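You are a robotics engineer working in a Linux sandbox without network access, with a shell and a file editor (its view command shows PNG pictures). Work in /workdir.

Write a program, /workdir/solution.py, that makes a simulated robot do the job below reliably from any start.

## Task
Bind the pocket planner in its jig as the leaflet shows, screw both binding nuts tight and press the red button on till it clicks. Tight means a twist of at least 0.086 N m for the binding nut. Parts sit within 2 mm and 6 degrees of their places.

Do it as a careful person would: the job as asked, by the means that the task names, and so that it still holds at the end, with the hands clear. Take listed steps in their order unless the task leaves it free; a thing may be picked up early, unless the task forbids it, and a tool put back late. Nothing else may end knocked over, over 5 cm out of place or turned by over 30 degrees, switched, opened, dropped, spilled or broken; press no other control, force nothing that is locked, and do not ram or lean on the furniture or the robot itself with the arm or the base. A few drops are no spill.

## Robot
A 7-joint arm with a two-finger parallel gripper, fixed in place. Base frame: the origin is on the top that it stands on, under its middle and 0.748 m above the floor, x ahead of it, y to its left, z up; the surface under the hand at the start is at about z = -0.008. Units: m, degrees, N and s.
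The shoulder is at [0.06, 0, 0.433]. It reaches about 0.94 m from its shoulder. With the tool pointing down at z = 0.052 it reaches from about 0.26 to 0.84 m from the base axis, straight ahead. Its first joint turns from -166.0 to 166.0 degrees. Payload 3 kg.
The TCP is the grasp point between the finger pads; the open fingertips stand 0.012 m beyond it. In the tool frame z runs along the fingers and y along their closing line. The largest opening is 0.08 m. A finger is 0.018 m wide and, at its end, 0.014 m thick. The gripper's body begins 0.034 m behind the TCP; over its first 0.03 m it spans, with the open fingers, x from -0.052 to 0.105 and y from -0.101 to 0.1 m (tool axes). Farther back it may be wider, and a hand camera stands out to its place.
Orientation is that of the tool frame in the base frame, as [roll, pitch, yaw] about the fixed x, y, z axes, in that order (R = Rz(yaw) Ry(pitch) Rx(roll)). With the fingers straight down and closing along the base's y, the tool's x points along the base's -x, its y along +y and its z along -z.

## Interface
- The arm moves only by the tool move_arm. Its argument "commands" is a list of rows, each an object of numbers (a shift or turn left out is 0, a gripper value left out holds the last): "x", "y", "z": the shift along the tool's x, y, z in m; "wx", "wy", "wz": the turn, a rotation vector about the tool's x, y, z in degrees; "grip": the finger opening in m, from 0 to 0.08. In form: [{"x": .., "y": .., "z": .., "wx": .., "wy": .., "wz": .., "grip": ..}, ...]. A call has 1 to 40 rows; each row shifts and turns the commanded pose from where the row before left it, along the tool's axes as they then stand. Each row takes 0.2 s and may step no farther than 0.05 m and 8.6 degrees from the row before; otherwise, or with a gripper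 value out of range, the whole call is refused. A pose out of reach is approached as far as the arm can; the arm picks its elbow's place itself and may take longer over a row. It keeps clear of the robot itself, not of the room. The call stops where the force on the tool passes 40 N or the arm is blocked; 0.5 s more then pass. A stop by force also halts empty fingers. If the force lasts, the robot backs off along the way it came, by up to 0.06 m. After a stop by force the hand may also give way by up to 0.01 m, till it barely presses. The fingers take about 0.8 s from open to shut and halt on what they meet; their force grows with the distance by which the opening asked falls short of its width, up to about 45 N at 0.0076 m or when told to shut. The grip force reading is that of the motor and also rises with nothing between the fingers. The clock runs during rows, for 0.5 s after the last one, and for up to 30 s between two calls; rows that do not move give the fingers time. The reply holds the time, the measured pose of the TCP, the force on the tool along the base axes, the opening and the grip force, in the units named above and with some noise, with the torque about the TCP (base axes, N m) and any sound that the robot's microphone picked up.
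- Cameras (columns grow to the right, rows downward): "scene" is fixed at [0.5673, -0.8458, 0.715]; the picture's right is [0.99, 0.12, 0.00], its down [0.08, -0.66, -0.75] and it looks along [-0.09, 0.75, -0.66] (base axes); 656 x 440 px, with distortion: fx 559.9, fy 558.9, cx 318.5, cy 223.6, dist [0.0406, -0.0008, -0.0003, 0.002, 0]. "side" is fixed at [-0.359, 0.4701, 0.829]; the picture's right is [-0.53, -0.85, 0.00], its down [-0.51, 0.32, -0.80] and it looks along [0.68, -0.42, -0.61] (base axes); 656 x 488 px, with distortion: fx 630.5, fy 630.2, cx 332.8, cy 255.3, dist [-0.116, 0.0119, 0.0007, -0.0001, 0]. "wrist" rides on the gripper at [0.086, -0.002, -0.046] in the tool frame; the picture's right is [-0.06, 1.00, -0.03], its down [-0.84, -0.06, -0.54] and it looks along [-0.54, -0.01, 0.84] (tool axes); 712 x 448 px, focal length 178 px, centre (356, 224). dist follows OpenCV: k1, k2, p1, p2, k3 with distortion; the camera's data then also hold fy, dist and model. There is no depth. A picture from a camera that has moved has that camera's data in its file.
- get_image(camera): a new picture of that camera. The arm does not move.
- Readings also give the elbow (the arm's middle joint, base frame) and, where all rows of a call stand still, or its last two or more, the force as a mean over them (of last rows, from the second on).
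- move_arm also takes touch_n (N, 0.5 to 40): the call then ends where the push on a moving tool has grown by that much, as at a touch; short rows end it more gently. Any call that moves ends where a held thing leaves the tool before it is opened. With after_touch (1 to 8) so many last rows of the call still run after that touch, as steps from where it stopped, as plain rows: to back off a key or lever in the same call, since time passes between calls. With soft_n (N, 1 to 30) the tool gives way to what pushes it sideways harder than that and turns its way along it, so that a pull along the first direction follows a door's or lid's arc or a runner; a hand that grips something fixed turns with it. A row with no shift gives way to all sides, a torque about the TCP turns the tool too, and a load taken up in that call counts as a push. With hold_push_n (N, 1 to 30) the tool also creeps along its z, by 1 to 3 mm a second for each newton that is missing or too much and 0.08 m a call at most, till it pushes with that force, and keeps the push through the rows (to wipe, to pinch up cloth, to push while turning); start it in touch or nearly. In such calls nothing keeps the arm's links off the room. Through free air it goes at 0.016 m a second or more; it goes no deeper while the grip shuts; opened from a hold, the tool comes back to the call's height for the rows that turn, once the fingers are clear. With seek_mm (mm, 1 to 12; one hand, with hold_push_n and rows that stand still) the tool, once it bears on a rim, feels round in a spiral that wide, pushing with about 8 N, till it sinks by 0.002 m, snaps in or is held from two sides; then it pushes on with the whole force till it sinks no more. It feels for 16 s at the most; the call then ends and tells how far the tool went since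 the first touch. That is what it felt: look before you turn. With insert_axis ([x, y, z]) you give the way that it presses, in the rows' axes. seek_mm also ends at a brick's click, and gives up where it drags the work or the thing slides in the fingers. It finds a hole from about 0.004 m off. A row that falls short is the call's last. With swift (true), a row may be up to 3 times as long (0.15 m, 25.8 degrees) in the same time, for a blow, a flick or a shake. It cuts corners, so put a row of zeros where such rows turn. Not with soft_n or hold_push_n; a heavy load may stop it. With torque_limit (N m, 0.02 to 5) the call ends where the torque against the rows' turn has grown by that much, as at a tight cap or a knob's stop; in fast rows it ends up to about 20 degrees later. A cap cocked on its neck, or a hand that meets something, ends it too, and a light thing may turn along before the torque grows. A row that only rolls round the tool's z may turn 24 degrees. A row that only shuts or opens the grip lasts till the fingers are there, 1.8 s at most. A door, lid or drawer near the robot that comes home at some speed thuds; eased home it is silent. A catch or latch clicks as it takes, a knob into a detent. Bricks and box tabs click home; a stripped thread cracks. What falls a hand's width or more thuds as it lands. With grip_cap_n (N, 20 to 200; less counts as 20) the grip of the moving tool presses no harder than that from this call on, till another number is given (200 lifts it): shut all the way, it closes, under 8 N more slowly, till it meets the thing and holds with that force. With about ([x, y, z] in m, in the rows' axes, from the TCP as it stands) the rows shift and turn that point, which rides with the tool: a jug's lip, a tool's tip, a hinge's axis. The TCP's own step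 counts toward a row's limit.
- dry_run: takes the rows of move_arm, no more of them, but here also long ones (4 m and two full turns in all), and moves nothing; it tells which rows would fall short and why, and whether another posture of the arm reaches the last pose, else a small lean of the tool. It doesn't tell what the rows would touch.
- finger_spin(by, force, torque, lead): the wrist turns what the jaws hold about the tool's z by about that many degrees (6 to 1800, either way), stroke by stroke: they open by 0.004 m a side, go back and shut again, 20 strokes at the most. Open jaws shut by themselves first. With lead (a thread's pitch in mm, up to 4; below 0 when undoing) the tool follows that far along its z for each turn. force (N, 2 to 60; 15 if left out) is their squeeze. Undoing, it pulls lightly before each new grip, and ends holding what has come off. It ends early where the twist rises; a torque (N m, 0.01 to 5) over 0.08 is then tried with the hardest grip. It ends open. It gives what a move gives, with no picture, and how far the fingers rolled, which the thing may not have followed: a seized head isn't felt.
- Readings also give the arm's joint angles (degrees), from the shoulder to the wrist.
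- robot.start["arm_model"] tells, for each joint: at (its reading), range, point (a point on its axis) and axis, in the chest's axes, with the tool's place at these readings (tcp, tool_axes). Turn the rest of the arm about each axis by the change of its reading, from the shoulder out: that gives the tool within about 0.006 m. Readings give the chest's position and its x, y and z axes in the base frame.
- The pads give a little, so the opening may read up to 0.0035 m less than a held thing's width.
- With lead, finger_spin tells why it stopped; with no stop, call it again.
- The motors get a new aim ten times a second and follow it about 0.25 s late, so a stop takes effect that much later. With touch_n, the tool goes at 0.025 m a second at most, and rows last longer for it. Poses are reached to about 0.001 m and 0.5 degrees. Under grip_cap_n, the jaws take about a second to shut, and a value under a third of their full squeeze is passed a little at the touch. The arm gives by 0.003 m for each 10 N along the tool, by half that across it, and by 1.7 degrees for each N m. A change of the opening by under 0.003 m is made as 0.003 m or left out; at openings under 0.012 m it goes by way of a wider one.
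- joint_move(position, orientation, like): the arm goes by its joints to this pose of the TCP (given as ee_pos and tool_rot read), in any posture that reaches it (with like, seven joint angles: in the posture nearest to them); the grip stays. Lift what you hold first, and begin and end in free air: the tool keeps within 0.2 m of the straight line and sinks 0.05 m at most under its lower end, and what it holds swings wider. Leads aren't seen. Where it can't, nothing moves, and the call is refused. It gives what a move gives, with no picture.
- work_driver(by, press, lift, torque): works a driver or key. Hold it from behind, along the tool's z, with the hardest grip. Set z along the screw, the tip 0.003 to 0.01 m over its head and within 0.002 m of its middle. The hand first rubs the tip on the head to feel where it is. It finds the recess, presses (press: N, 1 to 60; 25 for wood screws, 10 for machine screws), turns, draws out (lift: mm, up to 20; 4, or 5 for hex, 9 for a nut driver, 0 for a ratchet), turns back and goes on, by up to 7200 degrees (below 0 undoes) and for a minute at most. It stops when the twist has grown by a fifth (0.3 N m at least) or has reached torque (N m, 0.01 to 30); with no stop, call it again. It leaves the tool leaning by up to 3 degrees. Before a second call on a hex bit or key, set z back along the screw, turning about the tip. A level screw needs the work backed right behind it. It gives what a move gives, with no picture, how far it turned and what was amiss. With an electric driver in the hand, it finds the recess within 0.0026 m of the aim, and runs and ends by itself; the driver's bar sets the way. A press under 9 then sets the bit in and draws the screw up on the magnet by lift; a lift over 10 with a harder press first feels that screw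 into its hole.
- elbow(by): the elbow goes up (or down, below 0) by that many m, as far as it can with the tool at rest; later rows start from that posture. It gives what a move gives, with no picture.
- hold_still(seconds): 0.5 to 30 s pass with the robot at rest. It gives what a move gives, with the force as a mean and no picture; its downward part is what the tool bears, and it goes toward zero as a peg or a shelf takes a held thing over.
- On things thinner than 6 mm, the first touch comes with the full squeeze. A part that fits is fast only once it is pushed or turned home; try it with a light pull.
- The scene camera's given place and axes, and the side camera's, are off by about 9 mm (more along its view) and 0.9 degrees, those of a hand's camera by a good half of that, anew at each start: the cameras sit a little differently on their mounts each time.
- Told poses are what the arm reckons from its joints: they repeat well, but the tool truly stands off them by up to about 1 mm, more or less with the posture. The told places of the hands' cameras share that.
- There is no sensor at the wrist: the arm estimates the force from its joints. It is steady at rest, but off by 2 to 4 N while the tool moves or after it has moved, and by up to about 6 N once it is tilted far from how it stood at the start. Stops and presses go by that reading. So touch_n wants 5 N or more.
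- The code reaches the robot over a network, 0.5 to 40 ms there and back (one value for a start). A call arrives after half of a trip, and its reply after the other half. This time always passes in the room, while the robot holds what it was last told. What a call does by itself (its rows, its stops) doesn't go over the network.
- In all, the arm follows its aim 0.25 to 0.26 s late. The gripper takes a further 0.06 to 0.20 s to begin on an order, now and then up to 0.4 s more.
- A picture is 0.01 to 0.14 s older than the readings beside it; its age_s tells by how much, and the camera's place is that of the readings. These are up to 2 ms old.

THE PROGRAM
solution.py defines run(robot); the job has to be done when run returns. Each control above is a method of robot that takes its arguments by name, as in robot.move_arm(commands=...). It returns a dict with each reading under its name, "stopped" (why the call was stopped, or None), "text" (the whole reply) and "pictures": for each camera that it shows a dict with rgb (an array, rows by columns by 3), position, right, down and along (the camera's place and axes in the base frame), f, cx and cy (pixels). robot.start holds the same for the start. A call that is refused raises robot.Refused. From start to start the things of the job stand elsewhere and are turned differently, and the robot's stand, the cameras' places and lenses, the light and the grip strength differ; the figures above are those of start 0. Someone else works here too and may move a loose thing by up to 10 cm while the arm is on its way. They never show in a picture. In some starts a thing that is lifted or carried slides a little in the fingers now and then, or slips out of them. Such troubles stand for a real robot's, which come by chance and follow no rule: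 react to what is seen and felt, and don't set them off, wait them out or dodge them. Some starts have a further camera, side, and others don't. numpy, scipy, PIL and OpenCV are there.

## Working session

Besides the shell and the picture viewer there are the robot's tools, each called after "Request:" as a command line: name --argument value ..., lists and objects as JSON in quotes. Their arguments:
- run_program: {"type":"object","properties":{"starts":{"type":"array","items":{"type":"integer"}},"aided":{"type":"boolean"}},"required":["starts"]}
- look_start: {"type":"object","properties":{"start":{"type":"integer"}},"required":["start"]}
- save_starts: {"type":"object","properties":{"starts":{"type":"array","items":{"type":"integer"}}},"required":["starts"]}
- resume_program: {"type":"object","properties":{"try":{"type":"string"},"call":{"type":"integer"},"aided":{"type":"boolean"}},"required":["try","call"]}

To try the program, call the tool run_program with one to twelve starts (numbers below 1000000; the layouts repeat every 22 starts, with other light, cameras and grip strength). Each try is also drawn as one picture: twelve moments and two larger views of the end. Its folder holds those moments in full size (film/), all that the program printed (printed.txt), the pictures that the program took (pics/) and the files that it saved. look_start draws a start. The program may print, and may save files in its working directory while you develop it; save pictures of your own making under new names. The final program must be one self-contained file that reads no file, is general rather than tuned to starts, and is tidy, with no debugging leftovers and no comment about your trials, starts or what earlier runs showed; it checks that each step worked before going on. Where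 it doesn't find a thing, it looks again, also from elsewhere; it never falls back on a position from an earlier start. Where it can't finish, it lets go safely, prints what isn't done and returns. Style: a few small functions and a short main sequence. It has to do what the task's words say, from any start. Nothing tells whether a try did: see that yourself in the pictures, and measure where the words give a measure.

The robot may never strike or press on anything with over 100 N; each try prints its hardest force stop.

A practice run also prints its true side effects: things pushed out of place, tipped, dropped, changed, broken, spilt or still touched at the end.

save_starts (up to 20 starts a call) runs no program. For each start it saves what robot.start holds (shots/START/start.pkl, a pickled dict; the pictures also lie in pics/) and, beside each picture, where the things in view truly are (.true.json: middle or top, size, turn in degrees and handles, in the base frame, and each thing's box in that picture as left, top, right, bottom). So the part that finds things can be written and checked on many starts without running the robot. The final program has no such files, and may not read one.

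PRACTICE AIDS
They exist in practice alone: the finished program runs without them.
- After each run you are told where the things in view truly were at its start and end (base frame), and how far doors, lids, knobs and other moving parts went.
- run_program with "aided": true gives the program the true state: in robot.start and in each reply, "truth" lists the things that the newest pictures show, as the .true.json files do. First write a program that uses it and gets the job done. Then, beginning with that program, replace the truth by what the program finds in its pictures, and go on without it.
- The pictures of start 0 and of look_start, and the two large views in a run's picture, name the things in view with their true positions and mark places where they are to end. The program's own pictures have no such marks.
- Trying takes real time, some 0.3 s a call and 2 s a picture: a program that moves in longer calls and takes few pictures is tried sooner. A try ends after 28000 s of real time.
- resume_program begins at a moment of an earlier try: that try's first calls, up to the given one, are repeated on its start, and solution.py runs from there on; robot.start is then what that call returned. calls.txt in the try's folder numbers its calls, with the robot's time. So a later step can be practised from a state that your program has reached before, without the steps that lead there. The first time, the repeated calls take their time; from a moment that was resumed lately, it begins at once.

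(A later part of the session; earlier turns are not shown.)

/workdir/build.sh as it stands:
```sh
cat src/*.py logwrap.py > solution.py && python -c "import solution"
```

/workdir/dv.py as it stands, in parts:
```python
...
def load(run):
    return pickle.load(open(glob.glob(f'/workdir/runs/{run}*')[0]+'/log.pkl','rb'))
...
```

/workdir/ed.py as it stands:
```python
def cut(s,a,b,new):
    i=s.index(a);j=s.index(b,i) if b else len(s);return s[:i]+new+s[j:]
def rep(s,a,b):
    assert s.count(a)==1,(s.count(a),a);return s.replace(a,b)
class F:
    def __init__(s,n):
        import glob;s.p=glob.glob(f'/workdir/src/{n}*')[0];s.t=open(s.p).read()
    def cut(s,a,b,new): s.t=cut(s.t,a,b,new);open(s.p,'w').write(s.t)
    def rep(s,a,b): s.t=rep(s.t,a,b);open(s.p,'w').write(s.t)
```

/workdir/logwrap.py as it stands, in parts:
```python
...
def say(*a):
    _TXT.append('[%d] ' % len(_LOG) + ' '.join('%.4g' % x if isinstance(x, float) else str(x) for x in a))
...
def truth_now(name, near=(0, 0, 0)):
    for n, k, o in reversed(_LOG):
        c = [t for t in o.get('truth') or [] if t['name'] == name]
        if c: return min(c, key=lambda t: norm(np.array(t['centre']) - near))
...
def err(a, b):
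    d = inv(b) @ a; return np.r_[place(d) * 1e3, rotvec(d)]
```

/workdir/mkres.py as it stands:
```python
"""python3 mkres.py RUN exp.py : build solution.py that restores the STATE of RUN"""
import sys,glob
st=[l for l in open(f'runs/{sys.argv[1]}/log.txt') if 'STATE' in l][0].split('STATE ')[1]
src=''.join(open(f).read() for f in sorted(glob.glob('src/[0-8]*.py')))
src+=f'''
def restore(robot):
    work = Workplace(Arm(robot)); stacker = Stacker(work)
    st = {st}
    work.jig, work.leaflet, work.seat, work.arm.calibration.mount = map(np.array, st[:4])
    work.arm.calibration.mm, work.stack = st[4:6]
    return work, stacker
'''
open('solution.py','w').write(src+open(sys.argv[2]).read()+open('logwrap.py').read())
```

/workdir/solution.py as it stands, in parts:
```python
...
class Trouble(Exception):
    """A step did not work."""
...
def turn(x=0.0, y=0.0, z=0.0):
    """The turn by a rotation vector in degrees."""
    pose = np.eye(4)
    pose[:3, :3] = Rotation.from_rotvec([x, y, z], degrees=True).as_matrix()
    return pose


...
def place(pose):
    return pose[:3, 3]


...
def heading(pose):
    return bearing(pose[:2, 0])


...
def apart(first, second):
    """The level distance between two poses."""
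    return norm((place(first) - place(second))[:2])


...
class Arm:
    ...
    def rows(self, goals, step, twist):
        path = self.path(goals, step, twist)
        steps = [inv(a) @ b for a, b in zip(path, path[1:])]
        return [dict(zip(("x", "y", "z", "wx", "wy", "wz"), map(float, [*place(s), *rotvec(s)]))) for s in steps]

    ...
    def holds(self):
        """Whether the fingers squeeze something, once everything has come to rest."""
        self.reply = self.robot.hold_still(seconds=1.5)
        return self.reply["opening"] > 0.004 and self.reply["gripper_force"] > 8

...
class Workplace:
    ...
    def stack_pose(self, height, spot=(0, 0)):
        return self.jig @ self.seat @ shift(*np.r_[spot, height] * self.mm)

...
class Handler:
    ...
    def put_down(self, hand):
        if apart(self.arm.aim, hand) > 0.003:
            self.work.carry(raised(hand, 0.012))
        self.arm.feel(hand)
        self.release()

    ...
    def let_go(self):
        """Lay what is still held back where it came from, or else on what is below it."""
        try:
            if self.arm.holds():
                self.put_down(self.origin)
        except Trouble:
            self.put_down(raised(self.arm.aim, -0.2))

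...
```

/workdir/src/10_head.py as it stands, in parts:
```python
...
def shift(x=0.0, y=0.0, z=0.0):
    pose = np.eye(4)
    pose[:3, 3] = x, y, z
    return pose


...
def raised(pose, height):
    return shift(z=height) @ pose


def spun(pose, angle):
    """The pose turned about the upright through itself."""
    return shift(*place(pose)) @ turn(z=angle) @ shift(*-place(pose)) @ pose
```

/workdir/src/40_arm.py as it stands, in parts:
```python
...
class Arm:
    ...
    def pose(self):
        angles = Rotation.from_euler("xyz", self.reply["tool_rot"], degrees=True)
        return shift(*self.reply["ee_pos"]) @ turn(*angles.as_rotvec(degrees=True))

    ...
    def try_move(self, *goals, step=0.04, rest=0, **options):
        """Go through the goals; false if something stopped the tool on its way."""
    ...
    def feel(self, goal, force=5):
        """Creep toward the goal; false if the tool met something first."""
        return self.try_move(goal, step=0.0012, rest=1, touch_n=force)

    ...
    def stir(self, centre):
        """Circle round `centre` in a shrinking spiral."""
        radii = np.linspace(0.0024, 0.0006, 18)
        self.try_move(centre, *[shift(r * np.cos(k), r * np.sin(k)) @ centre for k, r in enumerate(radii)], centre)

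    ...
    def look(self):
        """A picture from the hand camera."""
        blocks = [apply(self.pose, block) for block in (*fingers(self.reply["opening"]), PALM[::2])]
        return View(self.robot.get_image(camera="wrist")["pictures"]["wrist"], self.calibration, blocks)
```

View /workdir/tmp/a.png

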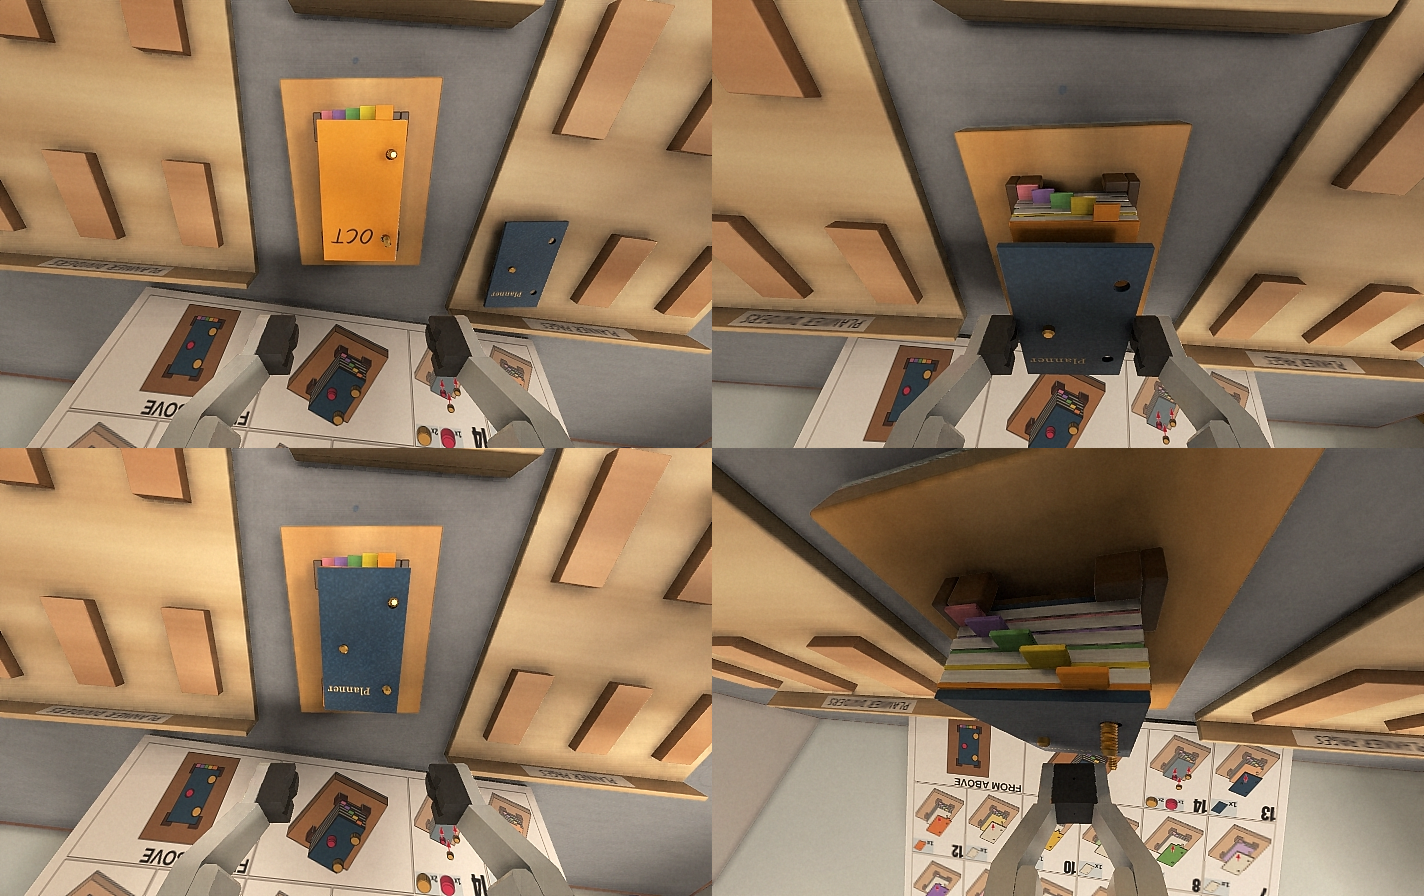

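```bash
cd /workdir && for r in 023_start14 015_start9 015_start19; do echo $r; grep -E "check|lower|down" runs/$r/log.txt | sed -E 's/^\[[0-9]+\] +//; s/ +/ /g; s/\] [0-9.]+ [0-9.]+ \[[0-9. ]*\] posts/] posts/' | awk '/lower/{s=s" L"$3;next} /down/{d=$0;next} {print s" | "$0; s=""}' | cut -c1-150; done; python3 - <<'E'
from dv import *
L=load('023')
for i in (463,505,516,520,531,551):
    print(i,[(t['name'][:5],t['centre'],t['yaw'],t['tilt']) for t in L[i-1][2].get('truth',[]) if t['name'] in('front cover','back cover','binding jig')])
for i in range(505,515): print(L[i][0],L[i][2]['ee_pos'],L[i][2]['tool_rot'],L[i][2]['ft_force'],L[i][2]['wrist_torque'])
E
```

```text
023_start14
 L0.005167 | check [ 0.33 -0.15 1.28 -0.38 -0.09 0.26] posts [0.17 0.26 0.16] 0.8958 0.7753
 L0.6775 | check [-0.03 0.29 2.2 0.63 0.41 0.2 ] posts [0.11 0.59 0.26] 0.7727 0.6087
 L22.41 L-0.08654 | check [ 0.22 -0.31 1.53 0.9 0.37 -0.68] posts [0.4 0.63 0.03] 0.7917 0.7907
 L-0.2298 | check [ 0.08 -0.15 1.39 0.01 0.18 0.39] posts [ 0.26 0.69 -0.02] 0.75 0.7937
 L-0.3889 | check [ 0.33 -0.09 1.23 0.59 0.09 0.33] posts [ 0.37 0.66 -0.17] 0.7632 0.7778
 L-0.2386 | check [ 0.46 -0.44 0.89 -0.19 0.87 -0.1 ] posts [0.5 0.66 0. ] 0.6765 0.5902
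 | check [ 0.32 -0.34 0.07 -0.11 -0.57 -0.34] posts [ 0.4 0.95 -0.05] 0.7812 0.6984
 L0.1794 | check [ 0.14 -0.27 1.53 1.07 0.65 -0.12] posts [ 0.46 0.62 -0.2 ] 0.7419 0.7869
 L-0.3311 | check [-0.64 -0.48 0.89 -0.14 -0.05 -0.08] posts [ 0.46 0.6 -0.22] 0.6897 0.6769
 L0.8734 | check [-0.04 -0.12 1.52 -1.08 0.7 -0.19] posts [ 0.32 0.73 -0.08] 0.5862 0.7049
 | check [ 0.09 -0.39 -2.17 -1.05 -0.19 -0.34] posts [0.27 0.78 0.07] 0.5 0.8621
 L7.475 L0.4753 | check [-0.71 0.09 0.85 -0.12 0.63 -0.05] posts [-0.04 0.36 -0.69] 0.5833 0.8246
 L0.2046 | check [-0.06 0.32 0.69 0.05 0.23 -0.07] posts [ 0.19 0.23 -1.26] 0.65 0.8421
 L8.646 L9.486 L9.268 L2.168 L1.968 L2.068 L2.168 L2.068 | check [-0.61 0.85 2.72 -0.92 4.18 0.42] posts [-0.23 0.52 -0.72] 0.25 0.7593
 | check [-0.62 0.39 0.93 -0.49 0.83 0.44] posts [-0.47 0.75 -0.37] 0.55 0.8947
015_start9
 L1.364 L0.4147 | check [-0.83 0.6 0.53 0.13 0.06 -0.16] posts [-0.85 0.61 -0.14] 0.8776 0.8788
 L35.01 L1.368 | check [0.85 0.38 1.99 0.94 0.03 0.25] posts [-0.6 0.64 0.08] 0.8372 0.6854
 L0.4315 | check [ 0.67 0.42 1.78 1.4 0.11 -0.09] posts [-0.6 0.63 0.05] 0.8372 0.6458
 L22.33 L-0.4713 | check [-0.05 -0.72 0.99 -0.4 -0.07 -0.08] posts [-0.33 0.47 -0.13] 0.7317 0.7556
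 L-0.4687 | check [ 0.26 -0.46 0.86 -0.04 0.34 0.01] posts [-0.5 0.6 -0.15] 0.4878 0.8889
 L-0.5599 | check [ 0.18 -0.05 0.83 -0.44 0.36 0.05] posts [-0.45 0.54 -0.1 ] 0.5 0.7024
 L19.53 L-0.2597 | check [-0.35 -0.11 0.98 -1.12 0.25 0.04] posts [-0.54 0.48 -0.25] 0.6471 0.7794
 L12 L-0.2998 | check [-0.44 -0.2 0.37 -0.32 0.11 0.08] posts [-0.66 0.42 -0.03] 0.5185 0.8281
 L0.2297 | check [ 0.11 0.35 0.95 -0.33 -0.26 0.01] posts [-0.68 0.54 -0.05] 0.6154 0.7333
 L0.01524 | check [ 0.75 0.55 0.35 -0.24 0.08 -0.03] posts [-0.54 0.64 0.09] 0.5909 0.7966
 L0.2283 | check [-0.01 0.39 1.03 -1.72 0.53 0.04] posts [-0.26 0.31 -0.77] 0.45 0.7333
 L1.036 | check [-0.87 0.76 1.44 0.23 3.88 -0.03] posts [-0.84 0.66 0.16] 0.4 0.9667
 L0.2316 | check [-0.03 0.23 -0.41 0.37 0.32 -0.16] posts [-1.01 0.57 0.12] 0.55 0.9
015_start19
 L1.211 L-0.2064 | check [-0.15 0.35 0.67 -0.26 0.15 0.09] posts [-0.13 0.56 0.03] 0.8627 0.5208
 L29.1 L1.101 | check [0.19 0.52 2.11 0.95 0.13 0.03] posts [-0.37 0.66 0.17] 0.7708 0.6413
 L0.2679 | check [-0.07 0.66 2.98 -0.53 -0.6 -0.11] posts [-0.4 0.62 0.07] 0.587 0.5843
 L0.02927 | check [-0.08 0.28 1.78 0.99 -0.43 0. ] posts [-0.4 0.77 0.3 ] 0.6512 0.6949
 L1.16 L1.175 | check [ 0.1 0.18 1.59 1.18 0.69 -0.21] posts [-0.35 0.66 0.01] 0.6585 0.6774
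 L0.01122 | check [ 0.09 -0.12 1.81 0.92 0.48 -0.01] posts [-0.09 0.67 0.13] 0.6111 0.569
 L0.2899 | check [ 0.05 -0.04 1.7 1.67 0.74 0.07] posts [-0.04 0.57 -0.01] 0.4242 0.4677
 L0.5693 | check [-0.23 0.16 1.39 0.88 0.39 -0.16] posts [0.09 0.72 0.24] 0.6207 0.9153
 L7.073 L-0.02711 | check [-0.61 0.04 1.27 -1.39 -0.82 0.15] posts [ 0. 0.41 -0.16] 0.4815 0.6452
 L6.513 L0.1134 | check [-0.07 0.27 0.41 -0.24 0.23 -0.35] posts [-0.31 0.78 0.35] 0.375 0.6724
 L1.128 | check [-0.37 0.34 2.93 2.68 1.15 0.05] posts [-0.89 0.97 1.38] 0.3636 0.5085
 L-0.2377 | check [ 0.29 0.18 0.3 -0.77 -0.48 -0.22] posts [-0.49 0.73 0.61] 0.2174 0.623
 L1.527 | check [ 0.43 0.74 1.61 -0.46 3.34 0.01] posts [-0.09 0.56 0.01] 0.3 0.8448
 L1.483 | check [ 0.18 0.88 1.84 -0.77 3.63 -0.13] posts [-0.15 0.74 0.07] 0.35 0.8036
 | check [ 0.36 0.58 1.68 -0.55 3.55 0.03] posts [0.01 0.69 0.02] 0.3 0.8596
463 [('bindi', [0.397, 0.371, 0.009], 13.0, 0), ('back ', [0.397, 0.371, 0.039], 13.0, 0), ('front', [0.234, 0.41, 0.013], 14.0, 0)]
505 [('bindi', [0.397, 0.371, 0.009], 13.0, 0), ('back ', [0.397, 0.371, 0.039], 13.0, 0), ('front', [0.397, 0.371, 0.064], 12.0, 0)]
516 [('bindi', [0.397, 0.371, 0.009], 13.0, 0), ('back ', [0.397, 0.371, 0.039], 13.0, 0), ('front', [0.397, 0.372, 0.055], 13.0, 0)]
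520 [('bindi', [0.397, 0.371, 0.009], 13.0, 0), ('back ', [0.397, 0.371, 0.039], 13.0, 0), ('front', [0.397, 0.372, 0.052], 13.0, 4)]
531 [('bindi', [0.397, 0.371, 0.009], 13.0, 0), ('back ', [0.397, 0.371, 0.039], 13.0, 0), ('front', [0.397, 0.372, 0.052], 13.0, 4)]
551 [('bindi', [0.397, 0.371, 0.009], 13.0, 0), ('back ', [0.397, 0.371, 0.039], 13.0, 0), ('front', [0.396, 0.372, 0.05], 13.0, 0)]
move_arm [0.3975, 0.3713, 0.0623] [-179.9, -1.3, -77.9] [-1.4, 0.3, 2.6] [-0.2, -0.12, -0.22]
move_arm [0.3963, 0.3714, 0.0642] [-179.9, -1.3, -77.3] [-1.4, -1.2, 1.6] [-0.12, -0.31, -0.07]
move_arm [0.3969, 0.3716, 0.0621] [-179.9, -1.3, -77.3] [-1.3, -0.9, 3.3] [-0.15, -0.19, -0.05]
move_arm [0.3963, 0.3715, 0.064] [-179.9, -1.3, -77.3] [-0.7, -1.5, 1.6] [0.02, -0.41, -0.17]
move_arm [0.3968, 0.3719, 0.0622] [180.0, -1.4, -77.3] [-1.0, -1.4, 2.6] [-0.06, -0.34, -0.06]
move_arm [0.397, 0.3716, 0.0634] [179.8, -1.0, -77.8] [-0.9, -1.2, 0.9] [-0.06, -0.18, -0.27]
move_arm [0.3972, 0.3713, 0.0623] [179.8, -1.0, -77.8] [-0.8, -0.2, 1.8] [-0.12, -0.18, -0.22]
move_arm [0.397, 0.3716, 0.0643] [180.0, -1.4, -77.3] [-1.1, -0.3, 0.7] [-0.22, -0.14, -0.3]
move_arm [0.3968, 0.3716, 0.0622] [180.0, -1.4, -77.3] [-0.9, 0.2, 1.7] [-0.23, -0.2, -0.17]
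move_arm [0.3965, 0.3717, 0.0639] [180.0, -1.4, -77.3] [-1.9, 0.3, 0.4] [-0.12, -0.3, -0.21]
```

```bash
cd /workdir && sed -n '504,508p' runs/023_start14/calls.txt; grep -E '^\[(506|508|510)\]' runs/023*/log.txt | cut -c1-80; cat > e6.py <<'E'
def run(robot):
    work, st = restore(robot); arm = work.arm; mm = work.mm
    base = arm.pose; z0 = base[2, 3]
    for lift in -0.001, 0.002:
        for dx, dy, a in (0, 0, 0), (1, 0, 0), (0, 1, 0), (-1, 0, 0), (0, -1, 0), (1.5, -1.5, 0), (0, 0, 1.5), (0, 0, -1):
            c = shift(dx / 1e3, dy / 1e3) @ spun(base, a)
            arm.try_move(raised(c, 0.004), rest=2)
            out = []
            for k in range(3):
                arm.feel(raised(c, -0.0022)); out.append((arm.pose[2, 3] - z0) * 1e3)
                if out[-1] < -1.2: break
                arm.stir(raised(c, lift)); out.append((arm.pose[2, 3] - z0) * 1e3)
            say(lift, dx, dy, a, np.array(out), err(arm.pose, base)[[0, 1, 5]], arm.reply['ft_force'])
        arm.look(); say(truth_now('front cover'), truth_now('binding jig')['centre'])
E
python3 mkres.py 023_start14 e6.py
```

```text
504 629.4 s get_image
505 632.5 s move_arm
506 637.0 s move_arm
507 638.3 s move_arm
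508 642.8 s move_arm
[506]    STOP move_arm stopped in row 13: the force on the tool changed by as mu
[506]     lower left 2.168 height 33.36
[508]    STOP move_arm stopped in row 4: the force on the tool changed by as muc
[508]     lower left 1.968 height 33.15
[510]    STOP move_arm stopped in row 4: the force on the tool changed by as muc
[510]     lower left 2.068 height 33.26
```

Request:
resume_program --try "023_start14" --call 505 --aided true

```text
start 14: the program ran to its end; ended at 806 s after 75 calls; force stops 0; side effects: pl front is still touched; picture: runs/024_start14/film.png
truly, at the start (base frame, m): binding jig middle [0.397, 0.371, 0.009], turned 13.0 degrees; back cover middle [0.257, 0.272, 0.03], turned 59.0 degrees; page block middle [0.052, 0.385, 0.012], turned -180.0 degrees; pink divider middle [0.552, 0.272, 0.011], turned 15.0 degrees; page block middle [0.143, 0.394, 0.012], turned -9.0 degrees; purple divider middle [0.532, 0.419, 0.011], turned 12.0 degrees; page block middle [0.742, 0.301, 0.012], turned -168.0 degrees; green divider middle [0.644, 0.285, 0.011], turned -176.0 degrees; page block middle [0.069, 0.245, 0.012], turned -170.0 degrees; yellow divider middle [0.712, 0.444, 0.011], turned 161.0 degrees; page block middle [0.163, 0.254, 0.012], turned -148.0 degrees; orange divider middle [0.622, 0.427, 0.011], turned -176.0 degrees; front cover middle [0.234, 0.41, 0.013], turned 14.0 degrees; binding nut middle [0.364, 0.222, 0.007], turned -82.0 degrees; binding nut middle [0.455, 0.224, 0.007], turned 18.0 degrees; cover button middle [0.399, 0.218, 0.006], turned -89.0 degrees
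truly, at the end (base frame, m): binding jig middle [0.398, 0.371, 0.009], turned 13.0 degrees; back cover middle [0.397, 0.372, 0.039], turned 12.0 degrees; page block middle [0.397, 0.372, 0.029], turned 12.0 degrees; pink divider middle [0.398, 0.369, 0.026], turned 12.0 degrees; page block middle [0.397, 0.372, 0.024], turned 12.0 degrees; purple divider middle [0.398, 0.369, 0.031], turned 12.0 degrees; page block middle [0.398, 0.371, 0.034], turned 12.0 degrees; green divider middle [0.398, 0.368, 0.036], turned 12.0 degrees; page block middle [0.397, 0.372, 0.044], turned 11.0 degrees; yellow divider middle [0.398, 0.368, 0.041], turned 11.0 degrees; page block middle [0.398, 0.372, 0.039], turned 12.0 degrees; orange divider middle [0.398, 0.368, 0.046], turned 11.0 degrees; front cover middle [0.397, 0.372, 0.055], turned 11.0 degrees; binding nut middle [0.364, 0.222, 0.007], turned -82.0 degrees; binding nut middle [0.455, 0.224, 0.007], turned 18.0 degrees; cover button middle [0.399, 0.218, 0.006], turned -89.0 degrees
```

```bash
cd /workdir; cut -c1-200 runs/024*/log.txt | grep -v 'as much as'
```

```text
[5] -0.001 0 0 0 [ 0.  -0.5 -1.9] [ 0.44  0.62 -0.1 ] [-0.8, -0.5, 1.7]
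[9] -0.001 1 0 0 [ 0.3 -1.1 -1.9] [ 0.15 -0.88 -0.1 ] [-1.4, -0.2, 1.9]
[13] -0.001 0 1 0 [ 0.  -1.2 -2.3] [-0.14 -0.53  0.3 ] [-0.9, -0.8, 2.2]
[17] -0.001 -1 0 0 [ 0.3 -1.5 -2.4] [-0.13  1.32 -0.2 ] [0.0, 1.3, 1.5]
[19] -0.001 0 -1 0 [-2.4] [ 1.27  0.49 -0.1 ] [-0.8, 1.6, 1.7]
[23] -0.001 1.5 -1.5 0 [ 0.2 -1.  -2.3] [ 2.09 -0.46 -0.1 ] [-0.2, 1.5, 1.1]
[25] -0.001 0 0 1.5 [-2.3] [ 0.35  0.5  -1.5 ] [-0.1, 0.4, 2.3]
[29] -0.001 0 0 -1 [-0.2 -1.3 -2.3] [0.14 0.05 1.2 ] [1.1, 0.3, 1.2]
[30] {'name': 'front cover', 'centre': [0.397, 0.372, 0.051], 'size': [0.052, 0.092, 0.006], 'yaw': 11.0, 'tilt': 0, 'foot_top_z': [0.047, 0.054]} [0.398, 0.371, 0.009]
[32] 0.002 0 0 0 [-1.6] [-0.24  0.47  0.2 ] [-0.4, 0.9, 2.2]
[39] 0.002 1 0 0 [ 0.   1.9 -0.2  2.  -0.2  1.3] [ 0.23 -0.47 -0.1 ] [-0.6, -0.1, 1.7]
[46] 0.002 0 1 0 [0.3 1.4 0.5 1.5 0.4 1.8] [-0.25 -0.07  0.3 ] [-1.0, -0.2, 1.1]
[53] 0.002 -1 0 0 [0.2 1.7 0.3 1.6 0.3 1.3] [0.31 1.08 0.3 ] [-0.8, 0.9, -0.2]
[57] 0.002 0 -1 0 [ 0.1  1.8 -2.2] [ 0.86  1.02 -0.2 ] [-0.9, 1.3, 1.2]
[64] 0.002 1.5 -1.5 0 [ 0.   2.  -0.1  2.3 -0.3  1.9] [ 2.15 -0.78 -0.2 ] [-1.4, 0.6, 0.0]
[68] 0.002 0 0 1.5 [-0.1  1.6 -1.8] [ 0.55  0.13 -1.5 ] [-1.2, -0.7, 1.6]
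[75] 0.002 0 0 -1 [-0.2  1.9 -0.1  2.  -0.2  1.8] [-0.02  0.29  1.2 ] [-0.8, -0.3, 0.0]
[76] {'name': 'front cover', 'centre': [0.397, 0.372, 0.055], 'size': [0.052, 0.092, 0.006], 'yaw': 11.0, 'tilt': 0, 'foot_top_z': [0.052, 0.058]} [0.398, 0.371, 0.009]
```

```bash
cd /workdir && ls runs | tail -3 && grep -n "stir(\|seat" src/*.py && sed -n '/def check/,$p' src/60_sheets.py | cut -c1-150
```

```text
022_start20
023_start14
024_start14
src/40_arm.py:130:    def stir(self, centre):
src/50_place.py:22:        self.seat, self.stack = np.eye(4), 0
src/50_place.py:33:        return self.jig @ self.seat @ shift(*np.r_[spot, height] * self.mm)
src/50_place.py:89:            arm.stir(arm.aim)
src/60_sheets.py:241:            arm.stir(raised(goal, left + 0.002))
src/60_sheets.py:275:            work.seat = inv(work.jig) @ standing.pose
src/90_main.py:10:    say('STATE', repr([a.tolist() for a in (work.jig, work.leaflet, work.seat, work.arm.calibration.mount)] + [float(work.mm), work.stack]))
    def check(self, sheet):
        """Whether the sheet lies flat in its place; notes where the posts stand in the jig."""
        work, top = self.work, self.work.stack + sheet.model[0].top
        view = work.view_of(work.jig, heading(work.jig) - 90)
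        work.see_jig(view)
        found = fit([view], sheet.model, work.stack_pose(work.stack), tilt=5, reach=4)
        miss = inv(work.stack_pose(work.stack)) @ found.pose
        standing = fit([view], posts(top), work.stack_pose(0), rise=0, reach=2)
        say('    check', err(miss, np.eye(4)), found.body, found.detail, np.sort([norm(t - sheet_tint(view, found.pose)[0]) for t in work.tints.values
        colour = work.colour_of(sheet_tint(view, found.pose)[0])
        if found.body < 0.6 or colour != sheet.colour or norm(place(miss)[:2]) > 0.004 or abs(heading(miss)) > 3:
            return False
        if standing.detail > 0.45 and apart(standing.pose, work.jig) < 0.0013:
            work.seat = inv(work.jig) @ standing.pose
        if miss[2, 3] < 0.002 and slant(miss) < 2:
            return True
        spot = work.stack_pose(top) @ shift(-0.012)
        felt = work.touch(place(spot), heading(self.arm.aim), 1) - spot[2, 3]
        say('    tamp', felt * 1e3)
        return felt < 0.0015

    def add(self, sheet):
        self.persist(sheet, lambda: self.lay(sheet, self.fetch(sheet)), lambda: self.check(sheet))
        self.work.stack += sheet.model[0].top
```

```bash
cd /workdir && python3 - <<'E'
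from ed import F
f=F('60')
f.rep("arm.stir(raised(goal, left + 0.002))","arm.stir(raised(goal, max(left - 0.001, 0)))")
f.rep('''        if standing.detail > 0.45 and apart(standing.pose, work.jig) < 0.0013:
            work.seat = inv(work.jig) @ standing.pose
''','''        if top < 24 and standing.detail > 0.45 and apart(standing.pose, work.jig) < 0.0013:
            change, trust = inv(work.stack_pose(0)) @ standing.pose, 0.4 if work.stack else 1
            work.seat = work.seat @ shift(*trust * place(change)) @ turn(z=trust * heading(change))
''')
f.cut('    def let_go','    def persist','''    def let_go(self):
        """Lay what is still held back where it came from, or else on what is below it."""
        for back in True, False:
            with suppress(Trouble):
                if self.arm.holds():
                    self.put_down(self.origin if back and self.origin is not None else raised(self.arm.aim, -0.2))

''')
f=F('10'); f.rep("from itertools","from contextlib import suppress\nfrom itertools")
f=F('40')
f.rep('''    def try_move(''','''    def send(self, rows, **options):
        self.reply = self.robot.move_arm(commands=rows, **options)
        if self.reply["stopped"]:
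            self.aim = self.pose
            if "left the tool" in self.reply["stopped"]:
                raise Trouble("it slipped out of the fingers")
        return not self.reply["stopped"]

    def try_move(''')
f.cut('''        for first in range(0, len(rows), 40):''','''        self.aim = goals[-1]''','''        if not all(self.send(rows[first:first + 40], **options) for first in range(0, len(rows), 40)):
            return False
''')
f.rep('''self.reply = self.robot.move_arm(commands=[{"grip": float(np.clip(opening, 0, 0.08))}], grip_cap_n=force)''','''self.send([{"grip": float(np.clip(opening, 0, 0.08))}], grip_cap_n=force)''')
f=F('50')
f.rep("            arm.stir(arm.aim)\n","            arm.stir(raised(below, arm.pose[2, 3] - below[2, 3] - 0.001))\n")
E
sh build.sh; python3 -c "import ast;ast.parse(open('solution.py').read())"
```

```text
(no output)
```

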